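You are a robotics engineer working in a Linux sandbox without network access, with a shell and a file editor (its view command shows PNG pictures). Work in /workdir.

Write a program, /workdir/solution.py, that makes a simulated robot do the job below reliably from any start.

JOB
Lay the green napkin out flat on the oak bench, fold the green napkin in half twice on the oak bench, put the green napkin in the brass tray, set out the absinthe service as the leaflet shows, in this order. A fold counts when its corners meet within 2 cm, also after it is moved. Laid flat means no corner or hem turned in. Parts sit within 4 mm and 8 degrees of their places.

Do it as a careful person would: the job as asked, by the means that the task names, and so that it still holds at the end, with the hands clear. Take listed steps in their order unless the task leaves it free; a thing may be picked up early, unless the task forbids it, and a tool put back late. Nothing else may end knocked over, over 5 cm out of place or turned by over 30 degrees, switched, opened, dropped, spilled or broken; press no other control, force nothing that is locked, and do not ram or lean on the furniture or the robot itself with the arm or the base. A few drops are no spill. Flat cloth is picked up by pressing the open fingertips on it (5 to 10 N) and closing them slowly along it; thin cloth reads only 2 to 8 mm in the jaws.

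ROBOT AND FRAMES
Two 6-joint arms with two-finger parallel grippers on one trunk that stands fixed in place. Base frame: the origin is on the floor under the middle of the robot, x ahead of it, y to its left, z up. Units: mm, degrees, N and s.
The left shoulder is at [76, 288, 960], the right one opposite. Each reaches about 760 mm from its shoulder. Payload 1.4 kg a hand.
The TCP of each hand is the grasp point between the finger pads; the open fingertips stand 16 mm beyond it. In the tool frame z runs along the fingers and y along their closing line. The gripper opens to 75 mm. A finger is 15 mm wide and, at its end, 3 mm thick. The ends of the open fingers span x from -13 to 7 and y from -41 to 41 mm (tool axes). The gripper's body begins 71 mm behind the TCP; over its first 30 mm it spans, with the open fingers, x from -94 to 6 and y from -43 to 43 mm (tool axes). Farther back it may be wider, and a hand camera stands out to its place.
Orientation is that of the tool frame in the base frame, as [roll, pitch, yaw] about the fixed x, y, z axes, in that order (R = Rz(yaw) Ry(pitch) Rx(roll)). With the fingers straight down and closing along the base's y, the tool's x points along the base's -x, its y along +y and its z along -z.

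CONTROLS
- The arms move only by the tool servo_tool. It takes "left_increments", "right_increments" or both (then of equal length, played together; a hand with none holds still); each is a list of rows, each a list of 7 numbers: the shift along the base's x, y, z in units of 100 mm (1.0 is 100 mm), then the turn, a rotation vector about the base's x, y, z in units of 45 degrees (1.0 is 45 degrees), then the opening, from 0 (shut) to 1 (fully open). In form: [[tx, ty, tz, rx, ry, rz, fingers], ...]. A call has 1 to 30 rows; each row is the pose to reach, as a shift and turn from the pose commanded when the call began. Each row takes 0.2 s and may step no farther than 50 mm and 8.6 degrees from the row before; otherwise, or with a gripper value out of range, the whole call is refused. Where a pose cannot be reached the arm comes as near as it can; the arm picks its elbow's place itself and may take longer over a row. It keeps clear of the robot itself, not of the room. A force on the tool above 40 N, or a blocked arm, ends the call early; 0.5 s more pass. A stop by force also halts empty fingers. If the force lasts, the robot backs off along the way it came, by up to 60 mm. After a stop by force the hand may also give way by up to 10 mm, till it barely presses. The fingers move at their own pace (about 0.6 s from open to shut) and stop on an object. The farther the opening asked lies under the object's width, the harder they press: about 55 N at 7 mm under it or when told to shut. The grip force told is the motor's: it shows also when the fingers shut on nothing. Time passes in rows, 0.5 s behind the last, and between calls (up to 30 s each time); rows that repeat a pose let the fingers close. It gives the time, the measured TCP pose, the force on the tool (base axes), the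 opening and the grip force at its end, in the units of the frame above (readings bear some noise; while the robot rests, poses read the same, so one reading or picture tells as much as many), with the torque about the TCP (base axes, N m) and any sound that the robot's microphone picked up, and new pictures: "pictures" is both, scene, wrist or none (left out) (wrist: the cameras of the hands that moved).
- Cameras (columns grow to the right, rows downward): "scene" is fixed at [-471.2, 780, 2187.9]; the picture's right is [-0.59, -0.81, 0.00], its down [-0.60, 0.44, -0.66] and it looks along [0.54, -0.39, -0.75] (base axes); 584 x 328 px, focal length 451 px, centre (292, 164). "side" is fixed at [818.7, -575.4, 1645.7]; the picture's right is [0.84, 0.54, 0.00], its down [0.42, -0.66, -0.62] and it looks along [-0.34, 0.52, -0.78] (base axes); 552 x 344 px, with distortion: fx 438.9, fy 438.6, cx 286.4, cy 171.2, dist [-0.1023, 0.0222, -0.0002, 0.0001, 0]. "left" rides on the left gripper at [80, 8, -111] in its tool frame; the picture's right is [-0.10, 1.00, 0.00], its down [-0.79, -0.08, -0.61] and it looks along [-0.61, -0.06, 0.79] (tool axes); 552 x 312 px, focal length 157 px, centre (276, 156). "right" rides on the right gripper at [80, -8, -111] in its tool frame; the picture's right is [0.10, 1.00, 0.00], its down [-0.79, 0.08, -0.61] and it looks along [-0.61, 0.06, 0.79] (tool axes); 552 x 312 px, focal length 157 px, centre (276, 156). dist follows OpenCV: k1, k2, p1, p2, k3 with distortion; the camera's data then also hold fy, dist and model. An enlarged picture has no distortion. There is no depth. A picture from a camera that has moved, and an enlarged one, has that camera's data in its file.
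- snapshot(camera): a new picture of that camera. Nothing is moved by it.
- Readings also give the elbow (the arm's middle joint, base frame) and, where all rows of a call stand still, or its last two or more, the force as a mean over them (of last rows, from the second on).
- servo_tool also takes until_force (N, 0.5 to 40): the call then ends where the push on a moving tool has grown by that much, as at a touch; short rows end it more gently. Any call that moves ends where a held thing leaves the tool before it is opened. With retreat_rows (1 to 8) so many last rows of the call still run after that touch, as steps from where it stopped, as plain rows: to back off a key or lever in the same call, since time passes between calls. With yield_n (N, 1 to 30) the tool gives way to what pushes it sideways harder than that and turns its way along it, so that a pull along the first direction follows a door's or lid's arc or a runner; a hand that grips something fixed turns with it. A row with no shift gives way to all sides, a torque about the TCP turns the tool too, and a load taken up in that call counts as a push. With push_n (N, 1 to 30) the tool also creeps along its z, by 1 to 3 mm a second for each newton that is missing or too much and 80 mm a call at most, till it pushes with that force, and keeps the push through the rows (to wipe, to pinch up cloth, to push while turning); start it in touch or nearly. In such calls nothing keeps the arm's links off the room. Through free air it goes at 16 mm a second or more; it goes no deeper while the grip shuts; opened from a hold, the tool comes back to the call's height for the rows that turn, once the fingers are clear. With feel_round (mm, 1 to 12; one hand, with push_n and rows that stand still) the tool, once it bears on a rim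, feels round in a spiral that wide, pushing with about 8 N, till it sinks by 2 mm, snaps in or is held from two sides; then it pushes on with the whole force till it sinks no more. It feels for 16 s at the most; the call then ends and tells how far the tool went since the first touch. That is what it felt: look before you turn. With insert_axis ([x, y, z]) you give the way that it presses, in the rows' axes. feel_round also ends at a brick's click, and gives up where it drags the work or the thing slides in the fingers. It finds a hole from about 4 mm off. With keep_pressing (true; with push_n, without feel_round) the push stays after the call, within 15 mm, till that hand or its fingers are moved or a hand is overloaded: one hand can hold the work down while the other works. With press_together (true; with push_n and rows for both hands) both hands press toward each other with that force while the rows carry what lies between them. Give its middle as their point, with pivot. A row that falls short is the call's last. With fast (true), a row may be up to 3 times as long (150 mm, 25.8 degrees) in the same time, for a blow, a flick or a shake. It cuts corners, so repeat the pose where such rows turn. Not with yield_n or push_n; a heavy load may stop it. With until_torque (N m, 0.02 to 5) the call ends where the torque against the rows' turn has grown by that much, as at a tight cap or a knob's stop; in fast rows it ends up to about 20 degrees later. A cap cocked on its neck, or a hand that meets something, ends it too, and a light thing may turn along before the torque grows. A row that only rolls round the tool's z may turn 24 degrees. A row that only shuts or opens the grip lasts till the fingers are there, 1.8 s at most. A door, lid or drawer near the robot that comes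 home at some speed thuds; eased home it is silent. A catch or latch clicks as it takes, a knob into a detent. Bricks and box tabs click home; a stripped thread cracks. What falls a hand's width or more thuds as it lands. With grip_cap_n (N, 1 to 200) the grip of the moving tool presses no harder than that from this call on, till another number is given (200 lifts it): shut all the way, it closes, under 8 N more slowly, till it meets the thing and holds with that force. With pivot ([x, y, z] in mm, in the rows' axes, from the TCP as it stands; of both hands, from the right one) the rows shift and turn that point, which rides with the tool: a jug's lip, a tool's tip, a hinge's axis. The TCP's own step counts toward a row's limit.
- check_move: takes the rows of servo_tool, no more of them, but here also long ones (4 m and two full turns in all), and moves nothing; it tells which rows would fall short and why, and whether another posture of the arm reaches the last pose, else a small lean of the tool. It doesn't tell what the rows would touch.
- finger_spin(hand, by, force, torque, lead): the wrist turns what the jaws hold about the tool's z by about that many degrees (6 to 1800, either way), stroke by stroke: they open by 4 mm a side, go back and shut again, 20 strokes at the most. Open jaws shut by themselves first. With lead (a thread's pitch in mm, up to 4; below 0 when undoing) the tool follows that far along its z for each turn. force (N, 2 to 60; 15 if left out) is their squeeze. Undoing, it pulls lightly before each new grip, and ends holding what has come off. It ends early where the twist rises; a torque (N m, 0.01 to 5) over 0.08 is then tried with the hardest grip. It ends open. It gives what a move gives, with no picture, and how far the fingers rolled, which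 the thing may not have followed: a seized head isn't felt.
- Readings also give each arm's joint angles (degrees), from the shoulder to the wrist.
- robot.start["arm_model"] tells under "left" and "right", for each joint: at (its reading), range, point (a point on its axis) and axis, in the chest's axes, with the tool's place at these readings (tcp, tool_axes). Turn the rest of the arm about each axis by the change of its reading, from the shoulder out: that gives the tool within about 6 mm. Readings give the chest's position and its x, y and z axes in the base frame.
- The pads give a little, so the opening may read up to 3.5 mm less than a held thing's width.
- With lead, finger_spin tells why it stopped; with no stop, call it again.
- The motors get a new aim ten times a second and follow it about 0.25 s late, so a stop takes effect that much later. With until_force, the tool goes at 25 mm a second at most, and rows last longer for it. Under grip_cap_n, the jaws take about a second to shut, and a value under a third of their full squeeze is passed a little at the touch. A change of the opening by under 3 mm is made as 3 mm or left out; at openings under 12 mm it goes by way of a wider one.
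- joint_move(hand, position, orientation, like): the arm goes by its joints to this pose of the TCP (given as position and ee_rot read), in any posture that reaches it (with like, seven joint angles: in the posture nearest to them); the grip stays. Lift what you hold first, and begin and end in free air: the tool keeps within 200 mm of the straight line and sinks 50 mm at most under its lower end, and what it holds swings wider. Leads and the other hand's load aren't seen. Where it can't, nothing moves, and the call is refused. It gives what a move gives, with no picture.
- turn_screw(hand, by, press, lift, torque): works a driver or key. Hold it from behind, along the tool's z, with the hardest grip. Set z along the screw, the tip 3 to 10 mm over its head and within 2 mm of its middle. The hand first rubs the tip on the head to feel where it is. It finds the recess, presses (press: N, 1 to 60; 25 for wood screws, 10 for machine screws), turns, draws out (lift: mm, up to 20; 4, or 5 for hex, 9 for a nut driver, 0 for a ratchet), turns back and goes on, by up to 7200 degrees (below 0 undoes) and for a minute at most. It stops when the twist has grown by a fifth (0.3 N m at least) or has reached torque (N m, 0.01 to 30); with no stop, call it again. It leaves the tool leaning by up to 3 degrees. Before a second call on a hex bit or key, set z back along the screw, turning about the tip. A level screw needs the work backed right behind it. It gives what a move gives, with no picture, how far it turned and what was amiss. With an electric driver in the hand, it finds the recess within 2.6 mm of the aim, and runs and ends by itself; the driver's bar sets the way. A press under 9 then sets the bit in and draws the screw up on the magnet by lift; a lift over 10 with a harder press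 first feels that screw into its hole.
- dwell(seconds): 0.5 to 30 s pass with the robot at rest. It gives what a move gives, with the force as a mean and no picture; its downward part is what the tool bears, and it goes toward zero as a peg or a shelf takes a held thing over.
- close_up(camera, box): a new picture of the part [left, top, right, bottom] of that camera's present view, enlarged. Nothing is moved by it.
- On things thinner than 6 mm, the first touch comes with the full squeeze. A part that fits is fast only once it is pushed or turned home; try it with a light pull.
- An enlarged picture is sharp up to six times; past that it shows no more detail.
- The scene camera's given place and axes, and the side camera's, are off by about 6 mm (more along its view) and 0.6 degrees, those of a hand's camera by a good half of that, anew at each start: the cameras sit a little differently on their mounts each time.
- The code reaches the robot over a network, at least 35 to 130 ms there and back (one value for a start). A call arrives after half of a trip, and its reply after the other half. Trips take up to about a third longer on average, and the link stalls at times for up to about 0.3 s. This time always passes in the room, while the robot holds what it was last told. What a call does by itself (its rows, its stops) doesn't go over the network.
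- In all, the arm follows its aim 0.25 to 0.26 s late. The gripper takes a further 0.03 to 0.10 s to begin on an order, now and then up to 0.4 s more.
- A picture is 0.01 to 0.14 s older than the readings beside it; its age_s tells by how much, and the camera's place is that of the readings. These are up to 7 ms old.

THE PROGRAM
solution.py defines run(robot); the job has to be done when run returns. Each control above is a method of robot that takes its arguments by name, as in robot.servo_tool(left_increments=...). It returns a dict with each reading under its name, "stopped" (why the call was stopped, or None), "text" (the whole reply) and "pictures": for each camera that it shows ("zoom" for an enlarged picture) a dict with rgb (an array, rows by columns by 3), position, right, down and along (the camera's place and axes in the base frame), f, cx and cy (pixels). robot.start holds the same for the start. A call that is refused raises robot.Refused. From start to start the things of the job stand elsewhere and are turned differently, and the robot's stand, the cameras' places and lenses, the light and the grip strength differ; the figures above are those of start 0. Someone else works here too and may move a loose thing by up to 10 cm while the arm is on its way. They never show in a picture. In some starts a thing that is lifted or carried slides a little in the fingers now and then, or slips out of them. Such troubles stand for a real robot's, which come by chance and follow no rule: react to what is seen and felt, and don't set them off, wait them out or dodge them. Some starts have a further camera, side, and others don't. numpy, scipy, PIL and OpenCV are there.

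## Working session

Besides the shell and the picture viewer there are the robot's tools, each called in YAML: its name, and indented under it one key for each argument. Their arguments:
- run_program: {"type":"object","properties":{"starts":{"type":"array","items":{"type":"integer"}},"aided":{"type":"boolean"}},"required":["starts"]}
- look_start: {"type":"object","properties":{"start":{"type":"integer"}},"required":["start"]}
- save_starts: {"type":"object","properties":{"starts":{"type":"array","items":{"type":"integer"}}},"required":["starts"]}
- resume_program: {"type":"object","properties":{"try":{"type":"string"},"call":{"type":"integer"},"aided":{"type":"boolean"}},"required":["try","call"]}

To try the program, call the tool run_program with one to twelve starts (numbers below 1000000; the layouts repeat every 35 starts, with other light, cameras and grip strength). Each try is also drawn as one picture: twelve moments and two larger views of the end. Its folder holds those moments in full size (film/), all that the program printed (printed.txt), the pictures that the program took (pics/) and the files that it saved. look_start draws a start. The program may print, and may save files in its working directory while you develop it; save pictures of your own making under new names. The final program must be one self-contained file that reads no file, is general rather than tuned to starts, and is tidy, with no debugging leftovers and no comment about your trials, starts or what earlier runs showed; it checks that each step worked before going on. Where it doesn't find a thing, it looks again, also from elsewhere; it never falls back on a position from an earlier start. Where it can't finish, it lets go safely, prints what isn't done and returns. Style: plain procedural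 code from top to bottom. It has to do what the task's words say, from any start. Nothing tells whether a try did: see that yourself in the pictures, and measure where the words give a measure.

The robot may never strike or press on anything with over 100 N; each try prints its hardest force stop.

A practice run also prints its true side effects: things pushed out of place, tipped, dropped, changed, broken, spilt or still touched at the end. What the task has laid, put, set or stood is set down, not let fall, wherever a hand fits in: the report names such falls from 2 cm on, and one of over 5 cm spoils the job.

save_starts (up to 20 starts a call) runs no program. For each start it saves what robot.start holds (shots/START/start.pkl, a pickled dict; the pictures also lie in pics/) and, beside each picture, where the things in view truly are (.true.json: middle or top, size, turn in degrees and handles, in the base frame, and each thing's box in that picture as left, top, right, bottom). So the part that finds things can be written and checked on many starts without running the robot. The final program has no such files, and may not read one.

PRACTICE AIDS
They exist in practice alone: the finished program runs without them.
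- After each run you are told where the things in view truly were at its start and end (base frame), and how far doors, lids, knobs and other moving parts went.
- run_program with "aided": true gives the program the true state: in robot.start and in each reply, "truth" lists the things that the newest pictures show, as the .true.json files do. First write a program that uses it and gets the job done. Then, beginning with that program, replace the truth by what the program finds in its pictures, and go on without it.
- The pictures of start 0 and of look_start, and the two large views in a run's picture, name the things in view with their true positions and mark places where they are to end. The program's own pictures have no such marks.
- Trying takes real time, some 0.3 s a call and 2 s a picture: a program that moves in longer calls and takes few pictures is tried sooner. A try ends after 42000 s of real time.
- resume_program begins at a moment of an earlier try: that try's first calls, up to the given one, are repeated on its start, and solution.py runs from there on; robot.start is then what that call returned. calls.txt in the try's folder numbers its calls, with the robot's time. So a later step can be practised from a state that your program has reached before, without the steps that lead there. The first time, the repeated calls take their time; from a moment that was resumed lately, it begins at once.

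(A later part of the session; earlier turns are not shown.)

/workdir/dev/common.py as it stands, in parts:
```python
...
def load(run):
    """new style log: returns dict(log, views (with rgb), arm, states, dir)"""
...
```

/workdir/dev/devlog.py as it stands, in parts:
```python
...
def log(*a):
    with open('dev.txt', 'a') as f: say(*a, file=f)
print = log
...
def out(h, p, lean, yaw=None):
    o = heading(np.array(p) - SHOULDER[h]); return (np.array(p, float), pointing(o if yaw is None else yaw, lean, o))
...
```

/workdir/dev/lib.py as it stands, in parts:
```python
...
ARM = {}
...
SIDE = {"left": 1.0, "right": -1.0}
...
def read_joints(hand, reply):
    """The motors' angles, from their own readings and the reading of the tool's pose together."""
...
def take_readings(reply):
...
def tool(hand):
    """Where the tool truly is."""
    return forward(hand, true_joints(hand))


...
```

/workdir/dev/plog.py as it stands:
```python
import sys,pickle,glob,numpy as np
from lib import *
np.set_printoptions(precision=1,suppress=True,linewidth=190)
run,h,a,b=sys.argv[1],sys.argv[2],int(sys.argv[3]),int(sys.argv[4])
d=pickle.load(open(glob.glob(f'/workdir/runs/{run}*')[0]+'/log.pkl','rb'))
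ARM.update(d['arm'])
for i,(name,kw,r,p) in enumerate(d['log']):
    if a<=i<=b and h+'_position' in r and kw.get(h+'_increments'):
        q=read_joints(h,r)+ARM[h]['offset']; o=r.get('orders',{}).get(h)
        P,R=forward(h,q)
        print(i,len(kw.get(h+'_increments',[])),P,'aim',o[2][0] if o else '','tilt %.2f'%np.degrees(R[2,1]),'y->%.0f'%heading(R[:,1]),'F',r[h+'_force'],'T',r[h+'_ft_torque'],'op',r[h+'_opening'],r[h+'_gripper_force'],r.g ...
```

View /workdir/view/z.png

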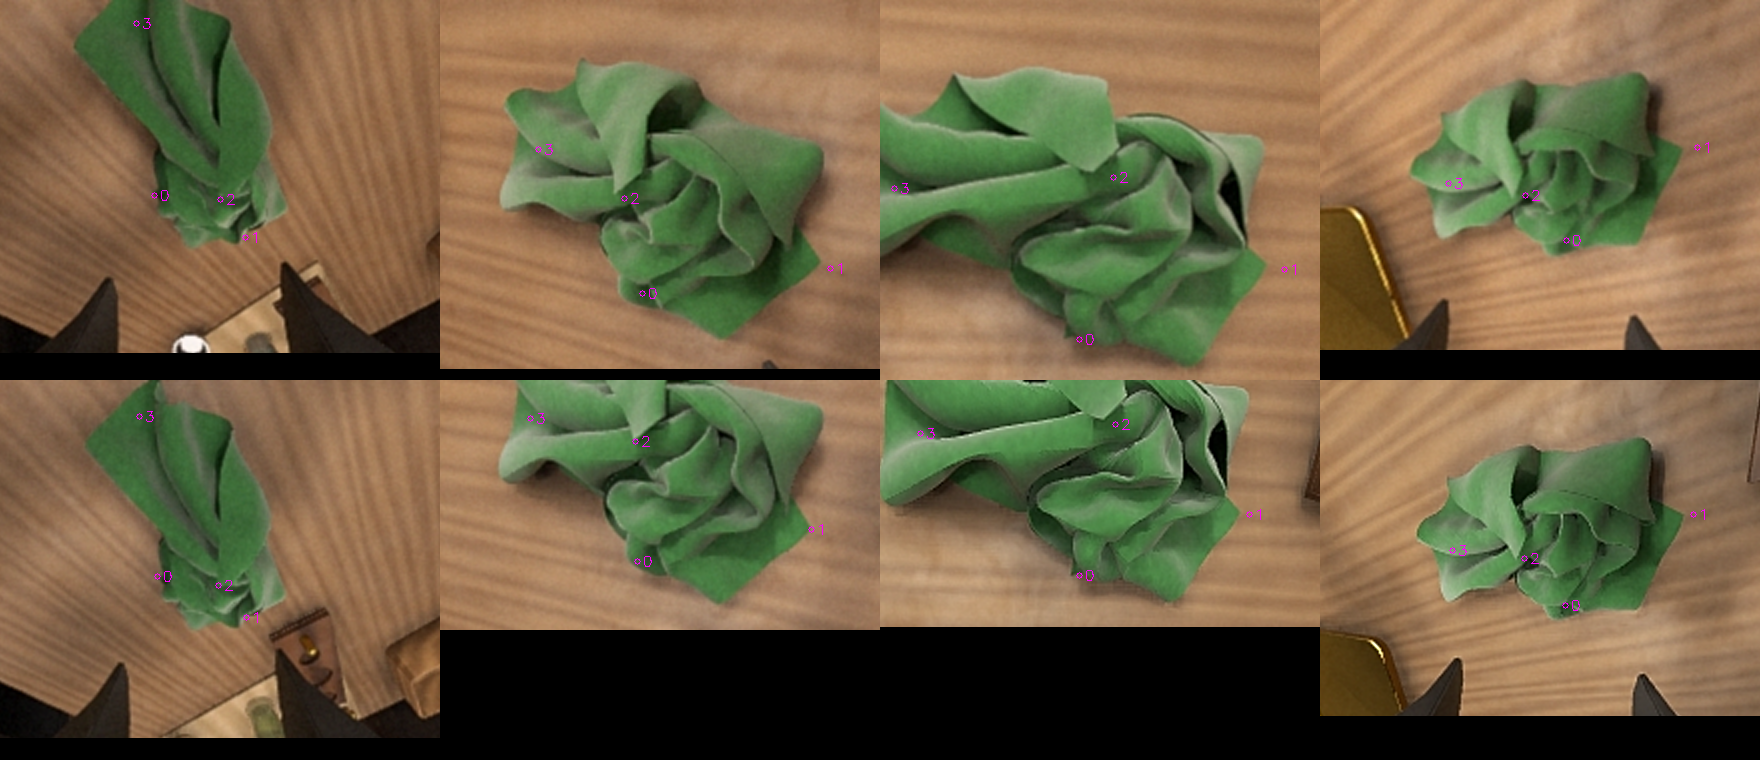

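```bash
cd /workdir/dev; python plog.py 084_start154 right 208 215 | cut -c1-200; python plog.py 084_start140 right 134 158 | cut -c1-200; cat src/10_arm.py
```

```text
209 6 [290.7  25.4 778.8] aim [284.8  17.6 773.9] tilt 2.29 y->45 F [0.4, 1.3, 1.1] T [-0.01, 0.0, 0.03] op 1.6 60.1 
210 6 [288.8  22.8 772.4] aim [284.8  17.6 766.9] tilt 1.49 y->45 F [0.5, 1.8, -0.1] T [0.02, -0.03, 0.05] op 1.6 59.4 
211 8 [289.9  23.6 763.8] aim [284.8  17.6 754.9] tilt 1.80 y->45 F [-0.7, 0.2, 5.9] T [-0.02, 0.0, 0.05] op 1.6 59.6 
212 6 [290.1  23.4 762.4] aim [284.8  17.6 751.9] tilt 1.77 y->45 F [-0.6, 0.0, 9.5] T [-0.06, -0.04, 0.04] op 1.6 59.6 
213 17 [289.7  22.7 757.9] aim [284.8  17.6 751.9] tilt 1.46 y->45 F [0.7, 0.2, 4.9] T [-0.04, 0.0, 0.01] op 12.5 0.2 stopped in row 2 (right hand): the force on the tool passed its limit at 49 N (the
214 15 [268.2  -0.3 758.2] aim [287.1  21.7 755.8] tilt 2.09 y->45 F [1.3, 0.4, 1.3] T [-0.05, 0.07, 0.01] op 69.7 0.0 
215 6 [265.1  -3.6 757.4] aim [260.   -7.2 753.9] tilt 1.06 y->45 F [0.8, 0.3, 2.6] T [0.03, 0.02, 0.05] op 69.7 0.0 
135 25 [379.2 162.8 857.3] aim [373.7 159.9 851.4] tilt 0.61 y->98 F [-1.9, -4.4, 0.1] T [-0.03, 0.01, 0.04] op 50.2 0.0 
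136 8 [379.4 166.9 776.4] aim [373.7 159.9 766.4] tilt 0.70 y->98 F [-0.2, -1.4, -0.2] T [-0.01, 0.04, -0.02] op 50.2 0.1 
137 8 [379.6 167.3 765.3] aim [373.7 159.9 754.4] tilt 1.16 y->98 F [-1.2, -0.6, 2.2] T [0.0, 0.06, 0.01] op 50.2 0.1 
138 6 [379.  166.1 761.2] aim [373.7 159.9 751.4] tilt 0.91 y->98 F [-1.1, -2.2, 4.9] T [0.14, 0.01, 0.02] op 50.0 0.1 
139 11 [379.1 168.4 761.4] aim [373.7 159.9 751.4] tilt 1.27 y->98 F [-0.8, 0.5, 4.5] T [0.04, -0.01, 0.05] op 14.3 3.9 
140 6 [379.6 169.5 763.9] aim [373.7 159.9 753.4] tilt 1.45 y->98 F [0.3, 1.5, 0.3] T [0.04, 0.01, 0.03] op 14.3 4.8 
141 6 [380.1 169.4 764.1] aim [373.7 159.9 755.4] tilt 1.48 y->98 F [1.6, 2.1, 0.0] T [0.04, 0.0, 0.03] op 14.3 4.3 
142 4 [380.1 169.4 764.1] aim [373.7 159.9 755.4] tilt 1.48 y->98 F [0.6, 1.9, 0.9] T [-0.01, 0.05, 0.03] op 14.3 3.3 
143 4 [380.2 169.3 764.1] aim [373.7 159.9 755.4] tilt 1.47 y->98 F [0.6, 1.2, 0.3] T [0.02, -0.02, -0.02] op 11.6 17.8 
144 4 [380.  169.2 764. ] aim [373.7 159.9 755.4] tilt 1.40 y->98 F [0.2, 0.7, 0.1] T [0.05, 0.04, 0.01] op 3.1 10.3 
145 6 [378.4 166.2 764.9] aim [373.7 159.9 763.4] tilt 0.83 y->98 F [1.4, 2.9, 0.0] T [0.03, -0.04, 0.05] op 3.1 10.7 
146 4 [377.8 165.3 764.8] aim [373.7 159.9 763.4] tilt 0.60 y->98 F [1.1, 1.7, -0.3] T [0.04, -0.01, 0.06] op 49.5 0.1 
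147 6 [378.2 165.5 766.5] aim [373.7 159.9 766.4] tilt 0.65 y->98 F [2.1, 2.4, -1.3] T [0.02, 0.01, 0.0] op 49.5 0.1 
148 8 [378.7 166.6 763.5] aim [373.7 159.9 754.4] tilt 0.97 y->98 F [0.1, -1.1, 0.8] T [-0.05, 0.04, 0.02] op 49.5 0.1 
149 6 [377.7 165.9 760.5] aim [373.7 159.9 751.4] tilt 0.75 y->98 F [0.6, -0.8, 8.5] T [0.21, -0.01, -0.01] op 49.4 0.2 
150 10 [377.  171.  760.1] aim [373.7 159.9 751.4] tilt 2.02 y->98 F [-0.3, 0.2, 7.9] T [0.03, 0.0, 0.01] op 14.0 4.7 
151 6 [378.3 171.5 762.1] aim [373.7 159.9 753.4] tilt 2.00 y->98 F [-0.9, -2.4, 2.8] T [0.05, -0.04, 0.04] op 13.9 4.4 
152 6 [379.8 170.9 763.8] aim [373.7 159.9 755.4] tilt 2.09 y->98 F [0.5, 1.5, 0.0] T [0.07, -0.03, -0.01] op 13.9 3.8 
153 4 [379.7 170.9 763.8] aim [373.7 159.9 755.4] tilt 2.09 y->98 F [0.4, 0.8, -0.2] T [0.06, -0.03, -0.01] op 13.9 3.8 
154 4 [379.8 170.6 763.8] aim [373.7 159.9 755.4] tilt 1.95 y->98 F [0.5, 0.8, 0.8] T [0.04, 0.01, -0.01] op 11.2 18.1 
155 4 [379.7 170.2 763.7] aim [373.7 159.9 755.4] tilt 1.81 y->98 F [-0.5, 0.8, 0.6] T [0.03, 0.01, 0.01] op 3.0 14.1 
156 6 [381.8 164.6 764.3] aim [373.7 159.9 763.4] tilt 1.14 y->97 F [0.9, 1.5, -0.6] T [0.04, -0.03, 0.02] op 3.0 14.3 
157 4 [383.2 160.1 764.4] aim [373.7 159.9 763.4] tilt 0.43 y->97 F [0.0, -0.6, 0.0] T [0.04, -0.02, 0.0] op 49.6 0.0 
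158 6 [380.  163.2 783.1] aim [373.7 159.9 783.4] tilt 0.68 y->97 F [0.5, 0.1, -2.5] T [0.04, -0.04, -0.05] op 49.6 0.0 
# ---------------------------------------------------------------- arm model

SIDE = {"left": 1.0, "right": -1.0}
SHOULDER = {hand: np.array([60.0, 300.0 * side, 960.0]) for hand, side in SIDE.items()}
UPPER_ARM, FOREARM, FOREARM_BEND, WRIST = 264.0, 252.2, 13.76, 74.0
HAND = np.array([44.0, 0.0, 166.3])
RANGE = np.array([[-148, 173], [-88, 118], [22, 175], [-88, 88], [2, 178], [-118, 118]], float)
SAG = np.array([0, 0.02, 0.04, 0.17, 0.3, 0])
BACKLASH = np.array([0.14, 0.1, 0.0, 0.12, 0.04, 0.08])
DRAG = np.array([1.0, 0.3, 0.3, 0.06, 0.08, 0.1])
STIFFNESS = np.radians([80, 80, 80, 10, 10, 10])
FULL_OPENING = 75.0


def other_hand(hand):
    return "left" if hand == "right" else "right"


def link_angles(q):
    return np.radians([q[..., 1], q[..., 1] + q[..., 2] - FOREARM_BEND, q[..., 1] + q[..., 2] + q[..., 3]])


def forward(hand, q):
    """Place and axes of the tool for one set of joint angles, or for many."""
    side, q = SIDE[hand], np.asarray(q, float)
    yaw = np.radians(-side * q[..., 0])
    upper, fore, wrist = link_angles(q)
    out = 20 + UPPER_ARM * np.sin(upper) + FOREARM * np.sin(fore) + WRIST * np.sin(wrist)
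    up = UPPER_ARM * np.cos(upper) + FOREARM * np.cos(fore) + WRIST * np.cos(wrist)
    axes = Rotation.from_euler("ZYX", np.stack([yaw, wrist, np.radians(side * (90 - q[..., 4]))], -1)).as_matrix()
    axes = axes @ turn(-side * q[..., 5:] * Z)
    return SHOULDER[hand] + np.stack([out * np.cos(yaw), out * np.sin(yaw), up], -1) + axes @ HAND, axes


def joints(hand, place, axes):
    """The joint angles for a tool pose; out of reach, the elbow comes out overstretched."""
    side = SIDE[hand]
    wrist = place - axes @ HAND - SHOULDER[hand]
    yaw = heading(wrist)
    x, _, z = (turn(Z * -yaw) @ axes).T
    pitch = np.arctan2(z[0], z[2]) % (2 * np.pi)
    out, up = length(wrist[:2]) - 20 - WRIST * np.sin(pitch), wrist[2] - WRIST * np.cos(pitch)
    stretch = (out ** 2 + up ** 2 - UPPER_ARM ** 2 - FOREARM ** 2) / (2 * UPPER_ARM * FOREARM)
    bend = np.arccos(np.clip(stretch, -1, 1))
    shoulder = np.degrees(np.arctan2(out, up) - np.arctan2(FOREARM * np.sin(bend), UPPER_ARM + FOREARM * np.cos(bend)))
    elbow = np.degrees(bend - max(0, stretch - 1)) + FOREARM_BEND
    normal = np.array([np.cos(pitch), 0, -np.sin(pitch)])
    return np.array([-side * yaw, shoulder, elbow, np.degrees(pitch) - shoulder - elbow,
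                     90 + side * np.degrees(np.arcsin(np.clip(z[1], -1, 1))),
                     side * np.degrees(np.arctan2(x @ np.cross(normal, z), x @ normal))])


def leeway(hand, place, axes):
    """How many degrees the tightest joint has left at this pose; below 0 it is out of reach."""
    q = joints(hand, place, axes) - ARM[hand]["offset"]
    return min((q - RANGE[:, 0]).min(), (RANGE[:, 1] - q).min())


def weight_on_joints(hand, q):
    """The torques (N m) that the arm's own weight puts on its joints."""
    upper, fore, wrist = np.sin(link_angles(q))
    tilt = np.radians(q[4] - 90)
    on_wrist = wrist * (1.05 + 0.62 * np.cos(tilt)) + 0.07 * np.cos(link_angles(q)[2]) * np.cos(np.radians(q[5]))
    on_elbow = on_wrist + 5.44 * fore
    return np.array([0, on_elbow + 8.93 * upper, on_elbow, on_wrist, -0.62 * np.sin(tilt) * -np.cos(link_angles(q)[2]), 0])


def push_on_joints(hand, q):
    """The torques (N m) that the motors need for the force that the tool is to exert."""
    return ARM[hand]["push"] @ slopes(hand, q)[:3] * np.degrees(0.001)


def slack(hand, q, way):
    """How far the links stand from their motors by sag and backlash, after moving that way."""
    weight = weight_on_joints(hand, q) - push_on_joints(hand, q)
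    return SAG * weight + BACKLASH * np.tanh((weight - DRAG * way) / (0.6 * DRAG))


def friction(hand, q):
    """How far each motor's order has to lead it, to move it backward and to move it forward."""
    usual = np.array([0.42, 0.35 + 0.11 * abs(weight_on_joints(hand, q)[1]), 0.95, 0.8, 0.8, 0.75])
    return ARM[hand]["friction"] * [-usual, usual]


# ---------------------------------------------------------------- moving

def read_pose(hand, reply):
    return np.array(reply[hand + "_position"]), Rotation.from_euler("xyz", reply[hand + "_ee_rot"], degrees=True).as_matrix()


def slopes(hand, q):
    """The tool's shift and turn for a degree of each joint."""
    (place, axes), (places, all_axes) = forward(hand, q), forward(hand, q + 0.01 * np.eye(6))
    return np.c_[places - place, turn_of(all_axes @ axes.T)].T / 0.01


def read_joints(hand, reply):
    """The motors' angles, from their own readings and the reading of the tool's pose together."""
    q = np.delete(reply[hand + "_joint angles"], 2)
    (place, axes), (read_place, read_axes) = forward(hand, q), read_pose(hand, reply)
    noise = np.array([0.12] * 3 + [0.04] * 3)
    table = slopes(hand, q) / noise[:, None]
    return q + np.linalg.solve(table.T @ table + np.eye(6) / 0.035 ** 2, table.T @ (np.r_[read_place - place, turn_of(read_axes @ axes.T)] / noise))


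def take_readings(reply):
    JOB["reply"] = reply
    for hand, arm in ARM.items():
        q = read_joints(hand, reply)
        step = q - arm["motors"]
        arm["way"] = np.clip(arm["way"] + np.where(abs(step) > 0.06, step, 0) / 0.16, -1, 1)
        arm["motors"], arm["opening"] = q, reply[hand + "_opening"]
    return reply


def wake(robot):
    """Sets up what is known of the arms before they have moved."""
    JOB.clear()
    JOB["robot"] = robot
    for hand in SIDE:
        model, camera = robot.start["arm_model"][hand], robot.start["pictures"][hand]
        axes = turn(turn_of(np.array(model["tool_axes"]).T))
        place = np.array(model["tcp"]) + robot.start["chest position"]
        q = read_joints(hand, robot.start)
        ARM[hand] = dict(motors=q, order=q, way=np.zeros(6), offset=np.zeros(6), aim=(place, axes), push=np.zeros(3), friction=np.ones((2, 6)),
                         grip=robot.start[hand + "_opening"], inner=-SIDE[hand], mount_error=np.zeros(6), lens=(camera["f"], np.array(camera["rgb"].shape[1::-1])),
                         mount=(axes.T @ (camera["position"] - place), axes.T @ camera_axes(camera)))
    take_readings(robot.start)


def true_joints(hand):
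    arm = ARM[hand]
    return arm["motors"] + arm["offset"] + slack(hand, arm["motors"], arm["way"])


def tool(hand):
    """Where the tool truly is."""
    return forward(hand, true_joints(hand))


def send(orders, grips, rest=3, **options):
    """Plays joint orders with their openings, for one hand or both, and rests so many rows. Returns the last reply."""
    robot, count = JOB["robot"], max(len(order) for order in orders.values()) + rest
    orders = {hand: np.array([ARM[hand]["order"], *order] + [order[-1]] * (count - len(order))) for hand, order in orders.items()}
    grips = {hand: np.array([ARM[hand]["grip"], *grip] + [grip[-1]] * (count - len(grip))) for hand, grip in grips.items()}
    parts = np.ones(count)
    limit = 2.9 if options.get("fast") else 0.96
    for hand, order in orders.items():
        places, axes = forward(hand, order)
        parts = np.max([parts, length(np.diff(places, axis=0)) / 50 / limit,
                        length(turn_of(axes[1:] @ axes[:-1].transpose(0, 2, 1))) / 8.6 / limit], axis=0)
    times = np.concatenate([k + np.arange(1, n + 1) / n for k, n in enumerate(np.ceil(parts).astype(int))])
    for first in range(0, len(times), 30):
        rows = {}
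        for hand, arm in ((hand, ARM[hand]) for hand in orders):
            table = np.c_[orders[hand], grips[hand]]
            table = np.stack([np.interp(times[first:first + 30], np.arange(count + 1), column) for column in table.T], 1)
            (place, axes), (places, all_axes) = forward(hand, arm["order"]), forward(hand, table[:, :6])
            rows[hand + "_increments"] = np.c_[(places - place) / 100, turn_of(all_axes @ axes.T) / 45,
                                               np.clip(table[:, 6] / FULL_OPENING, 0, 1)].tolist()
            arm["order"], arm["grip"] = table[-1, :6], table[-1, 6]
        reply = take_readings(robot.servo_tool(**rows, **options))
        if reply["stopped"] or "out of reach" in reply["text"]:
            for hand in orders:
                ARM[hand].update(order=ARM[hand]["motors"], aim=tool(hand), push=np.zeros(3))
            reply["stopped"] = reply["stopped"] or "out of reach"
            break
    return reply


def lead_of(hand):
    """By how much each motor's order lies ahead of it against the friction."""
    arm = ARM[hand]
    return arm["order"] - arm["motors"] - push_on_joints(hand, arm["motors"]) / STIFFNESS


def orders_for(hand, path, push=None):
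    """The motor orders that take the links along a path of true joint angles, leading the friction.

    The force that the tool exerts changes evenly to `push` on the way.
    """
    arm = ARM[hand]
    last, lead, way = true_joints(hand), lead_of(hand), arm["way"]
    orders = []
    for q, arm["push"] in zip(path, np.linspace(arm["push"], arm["push"] if push is None else push, len(path) + 1)[1:]):
        moves = abs(q - last) > 0.07
        way = np.where(moves, np.sign(q - last), way)
        lead = np.clip(np.where(moves, 9 * way, lead), *friction(hand, q))
        last = np.where(moves, q, last)
        order = q - arm["offset"] - slack(hand, q, way) + lead + push_on_joints(hand, q) / STIFFNESS
        orders.append(np.clip(order, RANGE[:, 0] - [0, 0, 4, 0, 0, 0], RANGE[:, 1] - 1))
    return orders


def line(start, end, step, count=None):
    """Poses along a straight line, the start left out."""
    spin = turn_of(end[1] @ start[1].T)
    count = count or max(1, int(np.ceil(max(length(end[0] - start[0]) / step, length(spin) / min(7.0, step / 3)))))
    return [(start[0] + (end[0] - start[0]) * k, turn(spin * k) @ start[1]) for k in np.arange(1, count + 1) / count]


def drive(paths, grip=None, push=None, free=True, **options):
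    """Takes each hand through its true joint angles, one set a row, easing into the last.

    A move that ends in free air tells how much friction the joints have.
    """
    starts = {hand: true_joints(hand) for hand in paths}
    paths = {hand: np.array([starts[hand], *path]) for hand, path in paths.items()}
    paths = {hand: [*path[1:-1], *(path[-1] - np.outer([0.45, 0.15, 0], path[-1] - path[-2]))] for hand, path in paths.items()}
    reply = send({hand: orders_for(hand, path, push) for hand, path in paths.items()},
                 {hand: [ARM[hand]["grip"] if grip is None else grip] * len(path) for hand, path in paths.items()}, **options)
    for hand, path in paths.items():
        travel = path[-1] - [starts[hand], *path][-5:][0]
        if free and not reply["stopped"]:
            share = np.where([travel < -0.7, travel > 0.7], np.clip(lead_of(hand) / friction(hand, path[-1]), 0.6, 1.5), 1)
            ARM[hand]["friction"] = np.clip(ARM[hand]["friction"] * share ** 0.4, 0.45, 1.9)
    return reply


def follow(paths, grip=None, **options):
    """Takes each hand through its list of true tool poses, one a row."""
    for hand, path in paths.items():
        ARM[hand]["aim"] = path[-1]
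    return drive({hand: [joints(hand, *pose) for pose in path] for hand, path in paths.items()}, grip, **options)


def move(hand, *stops, step=35, grip=None, **options):
    """Straight lines through stops, each a place or a (place, axes) pair."""
    path = [ARM[hand]["aim"]]
    for stop in stops:
        path += line(path[-1], stop if isinstance(stop, tuple) else (np.asarray(stop, float), path[-1][1]), step)
    return follow({hand: path[1:]}, grip, **options)


def settle(hand, within=1.0, tries=4):
    """Brings the joints that stuck short of the aim up to it anew, from above. Returns the miss."""
    goal = joints(hand, *ARM[hand]["aim"])
    for _ in range(tries):
        q = true_joints(hand)
        effect = slopes(hand, q) * (goal - q) * np.array([1, 1, 1, 1.2, 1.2, 1.2])[:, None]
        if length(effect.sum(1)) < within:
            break
        stuck = length(effect.T) > min(0.45 * within, 0.9 * length(effect.T).max())
        end = np.where(stuck, goal, q)
        back = end - stuck * np.where([0, 1, 1, 1, 0, 0], [0, 1, 1, -1, 0, 0], np.sign(goal - q))
        drive({hand: [back, back, back, (back + end) / 2, end]})
    return length(tool(hand)[0] - ARM[hand]["aim"][0])


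def set_fingers(hands, opening, rows=1, **options):
    """Opens or shuts the fingers over so many rows while the arms keep their orders."""
    hands = [hands] if isinstance(hands, str) else hands
    return send({hand: [ARM[hand]["order"]] * rows for hand in hands},
                {hand: list(np.linspace(ARM[hand]["grip"], opening, rows + 1)[1:]) for hand in hands}, **options)


# Balls, each a middle in the tool's axes and a radius, that cover the hand but for its fingertips.
HAND_BALLS = np.array([[-44, 0, -235, 84], [-44, 0, -166, 62], [-44, 0, -112, 42], [30, 0, -135, 22], [85, 0, -118, 30]]
                      + [[x, y, z, radius] for y in (-30, 30) for x, z, radius in ((-78, -87, 22), (-44, -87, 24), (-10, -87, 22), (-55, -55, 18),
                                                                                  (-20, -50, 24), (-12, -20, 18))], float)


def balls(hand, place, axes):
    """Balls that cover the hand and the forearm."""
    q = joints(hand, place, axes)
    upper, fore, _ = link_angles(q)
    out = along(-SIDE[hand] * q[0])
    elbow = SHOULDER[hand] + (20 + UPPER_ARM * np.sin(upper)) * out + UPPER_ARM * np.cos(upper) * Z
    forearm = elbow + np.outer(np.linspace(0, FOREARM, 5), np.sin(fore) * out + np.cos(fore) * Z)
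    return np.r_[np.c_[place + HAND_BALLS[:, :3] @ axes.T, HAND_BALLS[:, 3]], np.c_[forearm, np.full(5, 60)]]


def clearance(poses, posts=None):
    """The least room that the arms have, from each other, the trunk, the bench and these posts (x, y, radius, top)."""
    parts = [balls(hand, *pose) for hand, pose in poses.items()]
    every = np.concatenate(parts)
    posts = JOB.get("posts", []) if posts is None else posts
    room = min((length(np.maximum(every[:, [0, 2]] - (135, 823), 0)) - 83).min(), (every[:, 2] - every[:, 3]).min() - BENCH)
    if len(posts):
        posts = np.array(posts)
        gaps = np.maximum([cdist(every[:, :2], posts[:, :2]) - posts[:, 2], every[:, 2:3] - posts[:, 3]], 0)
        room = min(room, (np.hypot(*gaps) - every[:, 3:]).min())
    if len(parts) == 2:
        room = min(room, (cdist(parts[0][:, :3], parts[1][:, :3]) - parts[0][:, 3:] - parts[1][:, 3]).min())
    return room
```

```bash
cd /workdir/dev; cat plog.py; python - <<'E'
from common import *
from lib import *
import glob
for d in sorted(glob.glob('/workdir/runs/084_*')):
    L=pickle.load(open(d+'/log.pkl','rb')); ARM.update(L['arm']); out=[]
    for h in SIDE: ARM[h]['motors']=read_joints(h,L['log'][0][2]); ARM[h]['way']=np.zeros(6)
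    last={h:0 for h in SIDE}
    for n,(name,kw,r,_) in enumerate(L['log'][1:],1):
        if 'left_joint angles' not in r: continue
        take_readings(r)
        for h in SIDE:
            o,push,aim=r['orders'][h]; ARM[h]['push']=push
            if push[2]<-1 and last[h]>-1 and r[h+'_opening']>30:
                p=tool(h)[0]; out.append(f"{h[0]}({p[0]:.0f},{p[1]:.0f}){p[2]-aim[0][2]:+.0f}/{r[h+'_force'][2]:.0f}N")
            last[h]=push[2]
    print(d[-3:],' '.join(out[:9]))
E
```

```text
import sys,pickle,glob,numpy as np
from lib import *
np.set_printoptions(precision=1,suppress=True,linewidth=190)
run,h,a,b=sys.argv[1],sys.argv[2],int(sys.argv[3]),int(sys.argv[4])
d=pickle.load(open(glob.glob(f'/workdir/runs/{run}*')[0]+'/log.pkl','rb'))
ARM.update(d['arm'])
for i,(name,kw,r,p) in enumerate(d['log']):
    if a<=i<=b and h+'_position' in r and kw.get(h+'_increments'):
        q=read_joints(h,r)+ARM[h]['offset']; o=r.get('orders',{}).get(h)
        P,R=forward(h,q)
        print(i,len(kw.get(h+'_increments',[])),P,'aim',o[2][0] if o else '','tilt %.2f'%np.degrees(R[2,1]),'y->%.0f'%heading(R[:,1]),'F',r[h+'_force'],'T',r[h+'_ft_torque'],'op',r[h+'_opening'],r[h+'_gripper_force'],r.get('stopped') or '')
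140 l(519,214)-1/8N r(378,163)+5/5N r(377,163)+5/8N l(386,259)+2/6N l(483,241)+3/7N
141 l(528,208)+0/5N r(397,138)+4/5N l(360,70)+3/5N l(360,70)+3/10N l(240,214)+0/6N r(251,-33)+2/8N l(244,256)+0/4N r(263,-29)+2/6N l(245,257)-0/6N
142 l(521,217)+0/8N r(373,129)+2/10N l(330,91)+2/6N l(330,90)+1/10N l(524,277)-1/7N r(533,-20)+1/4N r(534,-19)+0/8N l(463,279)+0/9N r(470,-58)+1/4N
149 l(527,267)-0/5N r(358,197)+4/6N l(364,144)+1/6N l(246,319)+1/5N r(239,56)+3/8N l(255,323)+1/5N r(250,24)+3/7N l(255,323)+1/6N
153 l(465,102)+1/7N l(465,101)+1/8N r(376,98)+8/5N l(453,136)+1/3N r(431,-10)+1/8N l(394,-43)+4/7N l(394,-39)+3/8N l(498,121)+1/2N r(498,-95)+0/6N
154 l(525,227)-0/6N r(383,160)+6/6N l(328,117)-0/6N l(327,118)-0/8N l(515,276)+1/2N r(527,-5)+2/5N l(514,277)-0/8N l(328,279)+0/3N r(303,-2)+3/8N
155 
159 l(464,204)-0/8N l(462,204)-0/10N l(434,282)+1/8N l(484,234)+1/5N
163 l(518,194)-1/4N r(434,177)+9/5N l(502,100)-1/5N l(431,103)+2/7N l(479,250)-0/7N
165 l(568,143)+1/5N r(392,109)+6/6N l(543,180)+2/1N r(452,140)+5/6N l(450,87)+0/7N l(450,88)+0/9N l(596,155)+1/9N r(459,13)+2/6N l(439,23)+1/3N
167 
169 
```

```bash
cd /workdir/dev; cat src/20_cam.py
```

```text
# ---------------------------------------------------------------- cameras

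def camera_axes(picture):
    return turn(turn_of(np.stack([picture["right"], picture["down"], picture["along"]], 1)))


def camera_pose(hand, q, mount_error):
    place, axes = forward(hand, q)
    shift, spin = ARM[hand]["mount"]
    return place + (axes @ (shift + mount_error[..., :3])[..., None])[..., 0], axes @ turn(mount_error[..., 3:]) @ spin


def view_of(hand, picture):
    """A picture of a hand's camera, taken at rest, with its true pose."""
    arm, other = ARM[hand], other_hand(hand)
    return update_view(dict(hand=hand, q=true_joints(hand) - arm["offset"], play=np.zeros(6), rgb=picture["rgb"], f=picture["f"],
                            opening=arm["opening"], centre=np.array([picture["cx"], picture["cy"]]) - 0.5, other=balls(other, *tool(other))))


def look(hand, points=None):
    """A picture from a hand, enlarged to just show these points if some are given."""
    robot = JOB["robot"]
    if points is None:
        return view_of(hand, robot.snapshot(camera=hand)["pictures"][hand])
    f, size = ARM[hand]["lens"]
    place, axes = camera_pose(hand, true_joints(hand), ARM[hand]["mount_error"])
    pixels = project(dict(place=place, axes=axes, f=f, centre=size / 2), points)
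    half = np.clip(np.ptp(pixels, axis=0) / 2, size / 12, size / 2)
    middle = np.clip((pixels.min(0) + pixels.max(0)) / 2, half, size - half)
    return view_of(hand, robot.close_up(camera=hand, box=[*(middle - half).tolist(), *(middle + half).tolist()])["pictures"]["zoom"])


def project(view, points):
    local = (np.asarray(points, float) - view["place"]) @ view["axes"]
    return view["centre"] + view["f"] * local[..., :2] / np.maximum(local[..., 2:], 1.0)


def rays(view, pixels):
    flat = (np.asarray(pixels, float) - view["centre"]) / view["f"]
    return unit(np.concatenate([flat, np.ones_like(flat[..., :1])], -1)) @ view["axes"].T


def on_level(view, pixels, z):
    """Where the rays of these pixels meet the level z."""
    ray = rays(view, pixels)
    return view["place"] + ray * (z - view["place"][2]) / np.minimum(ray[..., 2:], -1e-3)


def sample(image, pixels, outside=0):
    """The image's values at pixel places, of any shape."""
    flat = np.clip(pixels, -10, 4000).reshape(-1, 2).astype(np.float32)
    padded = np.concatenate([flat, np.zeros((-len(flat) % 512, 2), np.float32)]).reshape(-1, 512, 2)
    values = cv2.remap(image, padded, None, cv2.INTER_LINEAR, borderValue=(outside,) * 4)
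    return values.reshape(-1, *image.shape[2:])[:len(flat)].reshape(*pixels.shape[:-1], *image.shape[2:])


def hidden(view):
    """The mask of the pixels that the camera's own gripper or the other arm covers."""
    place, axes = view["tool"]
    mask = np.zeros(view["rgb"].shape[:2], np.uint8)
    half = view["opening"] / 2
    solids = [[(x, y, z) for x in (-96, 8) for y in (-50, 50) for z in (-60, -112)],
              [(x, y, z) for x in (-80, -8) for y in (-36, 36) for z in (-100, -160)]]
    for side in (-1, 1):
        solids.append([(x, side * (half + y), z) for xs, ys, z in (((-16, 10), (-3, 6), 19), ((-90, 8), (-3, 30), -55), ((-90, 8), (-3, 30), -72))
                       for x in xs for y in ys])
    for solid in solids:
        pixels = np.clip(project(view, place + np.array(solid, float) @ axes.T), -3000, 3000)
        cv2.fillConvexPoly(mask, cv2.convexHull(pixels.round().astype(np.int32)), 1)
    for ball in view.get("other", []):
        ray = ball[:3] - view["place"]
        if ray @ view["axes"][:, 2] > ball[3]:
            rim = ball[:3] + 1.1 * ball[3] * unit(np.cross(ray, along(np.arange(0, 360, 30)) @ view["axes"].T))
            cv2.fillConvexPoly(mask, np.clip(project(view, rim), -3000, 3000).round().astype(np.int32), 1)
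    return mask > 0


# ---------------------------------------------------------------- calibration

CALIBRATION_POSES = [(12, 24, 78, 78, 60, 31), (10, 2, 105, 62, 58, 25), (-7, -7, 97, 81, 58, -30), (10, 24, 87, 45, 60, -95),
                     (-9, -7, 83, 80, 60, -110), (28, -34, 108, 63, 89, -99), (42, -13, 132, 52, 118, -98), (30, 24, 82, 76, 115, -60),
                     (38, 3, 101, 60, 120, 29), (28, 40, 62, 70, 115, 45), (-15, 35, 70, 80, 60, 108), (9, -9, 125, 40, 70, 72)]


def level_grid(low, high, cell, z):
    """Points of a level, indexed [x, y]."""
    x, y = np.meshgrid(np.arange(low[0], high[0], cell), np.arange(low[1], high[1], cell), indexing="ij")
    return np.stack([x, y, np.full_like(x, z)], -1)


def seen(view, points):
    """Which of these points lie in the picture, and not behind the hand."""
    if "clear" not in view:
        view["clear"] = (~hidden(view)).astype(np.uint8) * 255
    return (sample(view["clear"], project(view, points)) > 250) & ((points - view["place"]) @ view["axes"][:, 2] > 10)


def blur(image, sigma, weight=None):
    if weight is None:
        return cv2.GaussianBlur(image.astype(np.float32), (0, 0), sigma)
    total = np.maximum(blur(weight, sigma), 1e-4)
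    if image.ndim == 3:
        weight, total = weight[..., None], total[..., None]
    return blur(image * weight, sigma) / total


def grain(view, grid):
    """The bench as seen from straight above with only its fine pattern left, and where that holds."""
    colour = sample(view["rgb"].astype(np.float32), project(view, grid))
    valid = seen(view, grid) & (length(grid - view["place"]) < 2.6 * (view["place"][2] - BENCH))
    light = np.log(colour.sum(2) + 30)
    fine = blur(light, 0.9, valid) - blur(light, 6, valid)
    return fine / np.sqrt(blur(fine ** 2, 8, valid) + 0.006 ** 2) * valid, ndimage.binary_erosion(valid, iterations=5)


def match_features(views, grid):
    """Points that two views share, found from far off: the views' numbers and the points in each."""
    sift, found, pairs = cv2.SIFT_create(nfeatures=1500, contrastThreshold=0.03, edgeThreshold=20), [], []
    for view in views:
        fine, valid = grain(view, grid)
        image = np.clip(128 + 45 * fine, 0, 255).astype(np.uint8)
        points = list({point.pt: point for point in sift.detect(image, valid.astype(np.uint8)) if point.size > 3}.values())
        for point in points:
            point.angle = 0
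        points, marks = sift.compute(image, points)
        found.append((sample(grid.astype(np.float32), np.array([point.pt for point in points])), np.sqrt(marks / marks.sum(1, keepdims=True)))
                     if len(points) > 1 else None)
    for i, j in zip(*np.triu_indices(len(views), 1)):
        if found[i] is None or found[j] is None:
            continue
        likeness = found[i][1] @ found[j][1].T * (cdist(found[i][0], found[j][0]) < 110)
        best = likeness.argmax(1)
        second, top = np.partition(likeness, -2, axis=1)[:, -2:].T
        good = (1 - top < 0.7 * (1 - second)) & (top > 0.85) & (likeness.argmax(0)[best] == np.arange(len(best)))
        one, other = found[i][0][good], found[j][0][best[good]]
        if len(one) >= 10:
            _, agree = cv2.estimateAffine2D(one[:, :2].copy(), other[:, :2].copy(), ransacReprojThreshold=5)
            if agree is not None and agree.sum() >= 8:
                pairs += [(i, j, *a, *b) for a, b in zip(one[agree[:, 0] > 0], other[agree[:, 0] > 0])]
    return np.array(pairs).reshape(-1, 8)


def pose_equations(views, points, sightings, noise, relief):
    """The normal equations for small shifts and turns of the views, and how the points follow their solution.

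    A sighting is a point's number, a view's number, the place at which it was seen and a 2 x 2 weight.
    Most points lie within `relief` of the bench.
    """
    point, shot, seen_at, weights = sightings
    place = np.array([view["place"] for view in views])[shot]

    def misses(change):
        ray, start = (seen_at - place) @ turn(change[3:]).T, place + change[:3]
        return np.einsum("nij,nj->ni", weights, (start + ray / ray[:, 2:] * (points[point, 2:] - start[:, 2:]) - points[point])[:, :2])

    miss, share = misses(np.zeros(6)), min(0.6, 60 / len(point) ** 0.5)
    trust = share * noise / (noise ** 2 + (miss ** 2).sum(1))[:, None, None]
    by_view = np.stack([(misses(change) - miss) / 0.01 for change in 0.01 * np.eye(6)] + [miss], 2) * trust
    slant = (seen_at - place)[:, :2] / (seen_at - place)[:, 2:]
    by_point = weights @ np.concatenate([np.tile(-np.eye(2), (len(point), 1, 1)), slant[:, :, None]], 2) * trust
    own, mixed = np.tile(1e-6 * np.eye(3), (len(points), 1, 1)), by_point.transpose(0, 2, 1) @ by_view
    np.add.at(own, point, by_point.transpose(0, 2, 1) @ by_point)
    shared, normal = np.zeros((len(points), 3, 6 * len(views) + 1)), np.zeros((6 * len(views) + 1,) * 2)
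    for k in range(len(views)):
        columns, mine = np.r_[6 * k:6 * k + 6, -1], shot == k
        normal[np.ix_(columns, columns)] += np.einsum("nij,nik->jk", by_view[mine], by_view[mine])
        shared[np.ix_(point[mine], range(3), columns)] += mixed[mine]
    height = points[:, 2] - BENCH
    pull = (share * relief / (relief ** 2 + height ** 2)) ** 2
    own[:, 2, 2] += pull
    shared[:, 2, -1] += pull * height
    following = np.linalg.inv(own) @ shared
    return (normal - shared.reshape(-1, len(normal)).T @ following.reshape(-1, len(normal)))[:-1], following, length(miss)


def fit_arms(views, points, sight, noise, relief):
    """One step of fitting joint offsets, camera mounts and the points to the sightings. Returns their misses."""
    normal, following, misses = pose_equations(views, points, sight, noise, relief)
    effect = np.zeros((6 * len(views), 24 + 6 * len(views)))
    for k, view in enumerate(views):
        arm, first = ARM[view["hand"]], 12 * list(SIDE).index(view["hand"])
        places, axes = camera_pose(view["hand"], view["q"] + view["play"] + arm["offset"] + 0.01 * np.eye(12, 6),
                                   arm["mount_error"] + 0.01 * np.eye(12, 6, -6))
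        slope = np.c_[places - view["place"], turn_of(axes @ view["axes"].T)].T / 0.01
        effect[6 * k:6 * k + 6, np.r_[first:first + 12, 24 + 6 * k:30 + 6 * k]] = np.c_[slope, slope[:, :6]]
    x = np.concatenate([np.r_[ARM[hand]["offset"], ARM[hand]["mount_error"]] for hand in SIDE] + [view["play"] for view in views])
    spread = np.r_[np.tile([1.0] * 3 + [2.0] * 3 + [3.0] * 3 + [0.25] * 3, 2), [0.05] * 6 * len(views)]
    step = -np.linalg.solve(effect.T @ normal[:, :-1] @ effect + np.diag(spread ** -2), effect.T @ normal[:, -1] + x / spread ** 2)
    points -= np.clip(following @ np.r_[effect @ step, 1], -4 * noise, 4 * noise)
    parts = (x + step).reshape(-1, 6)
    for k, hand in enumerate(SIDE):
        ARM[hand]["offset"], ARM[hand]["mount_error"] = parts[2 * k:2 * k + 2]
    for view, view["play"] in zip(views, parts[4:]):
        update_view(view)
    return misses


def match_patches(views, points, cell, size=17):
    """Sightings of the level patches round these points: where each view shows the pattern that they have in common."""
    square = level_grid([-cell * (size - 1) / 2] * 2, [cell * size / 2] * 2, cell, 0)
    patches, valid = np.zeros((len(views), len(points), size, size), np.float32), np.zeros((len(views), len(points)), bool)
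    for k, view in enumerate(views):
        near = length(points - view["place"]) < 2.3 * (view["place"][2] - BENCH)
        valid[k] = near & seen(view, points[:, None, None] + 1.3 * square[::size // 2, ::size // 2]).all((1, 2))
        light, coarse = np.log(view["rgb"].sum(2) + 30.0), cell * view["f"] / (view["place"][2] - BENCH)
        fine = blur(light, 0.5 * coarse) - blur(light, 3.5 * coarse, view["clear"] / 255)
        if valid[k].any():
            patches[k, valid[k]] = sample(fine, project(view, points[valid[k], None, None] + square))
    patches -= patches.mean((2, 3), keepdims=True)
    patches /= patches.std((2, 3), keepdims=True) + 0.002
    common = patches.sum(0) / np.maximum(valid.sum(0), 1)[:, None, None]
    shot, point = np.nonzero(valid & (valid.sum(0) > 3))
    own, others = patches[shot, point], common[point] + (common[point] - patches[shot, point]) / (valid.sum(0)[point, None, None] - 1)
    own_slope, slope = (np.stack(np.gradient(part, cell, axis=(1, 2)), 1).reshape(len(point), 2, -1) for part in (own, others))
    strength, axes = np.linalg.eigh((lambda m: m + m.transpose(0, 2, 1))(own_slope @ slope.transpose(0, 2, 1)) / 2 / size ** 2)
    strength, change = np.maximum(strength, 1e-6), (common[point] - own).reshape(len(point), -1)
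    shift = np.einsum("nij,nj->ni", axes, np.einsum("nji,njk,nk->ni", axes, slope, change) / size ** 2 / (strength + 0.002 / cell ** 2))
    left_over = (change - np.einsum("ni,nik->nk", shift, slope)).var(1)
    good = (left_over < 0.45) & (length(shift) < 2.5 * cell)
    weights = np.sqrt(strength / (strength + (0.1 * left_over[:, None] + 0.01) / cell ** 2))[:, :, None] * axes.transpose(0, 2, 1)
    return point[good], shot[good], (points[point] + np.c_[shift, 0 * point])[good], weights[good]


def fit_calibration(views):
    """Returns the share of the sightings of the bench that agree within a millimetre."""
    grid = level_grid((130, -520), (950, 760), 2.0, BENCH)
    for noises in ([30, 20, 12, 8, 5, 3, 3], [5, 3, 2]):
        pairs = match_features(views, grid)
        pairs = pairs[::1 + len(pairs) // 3000]
        if len(pairs) < 40:
            return 0
        points, shots = (pairs[:, 2:5] + pairs[:, 5:]) / 2, pairs[:, :2].T.ravel().astype(int)
        pixels = np.array([project(views[k], point) for k, point in zip(shots, np.r_[pairs[:, 2:5], pairs[:, 5:]])])
        for noise in noises:
            seen_at = np.zeros((len(shots), 3))
            for k, view in enumerate(views):
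                seen_at[shots == k] = on_level(view, pixels[shots == k], BENCH)
            fit_arms(views, points, (np.tile(np.arange(len(pairs)), 2), shots, seen_at, np.tile(np.eye(2), (len(shots), 1, 1))), noise, 20)
    points = grid[::15, ::15].reshape(-1, 3).copy()
    for cell in (4, 4, 3, 3, 2, 2, 2, 1.5, 1.5, 1.5):
        misses = fit_arms(views, points, match_patches(views, points, cell), cell / 3, cell / 2)
    return (misses < 1).mean()


def update_view(view):
    """Gives a view the pose that the present calibration tells."""
    arm = ARM[view["hand"]]
    q = view["q"] + view["play"] + arm["offset"]
    view["tool"], (view["place"], view["axes"]) = forward(view["hand"], q), camera_pose(view["hand"], q, arm["mount_error"])
    return view


def calibrate():
    """Looks round with both hands and finds how their true poses differ from the readings."""
    views = []
    for right, left in zip(CALIBRATION_POSES, np.roll(CALIBRATION_POSES, -6, axis=0)):
        swing({"right": forward("right", right), "left": forward("left", left)}, grip=FULL_OPENING)
        views += [look(hand) for hand in SIDE]
    fit = fit_calibration(views)
    for hand in SIDE:
        ARM[hand]["aim"] = tool(hand)
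    return views, fit
```

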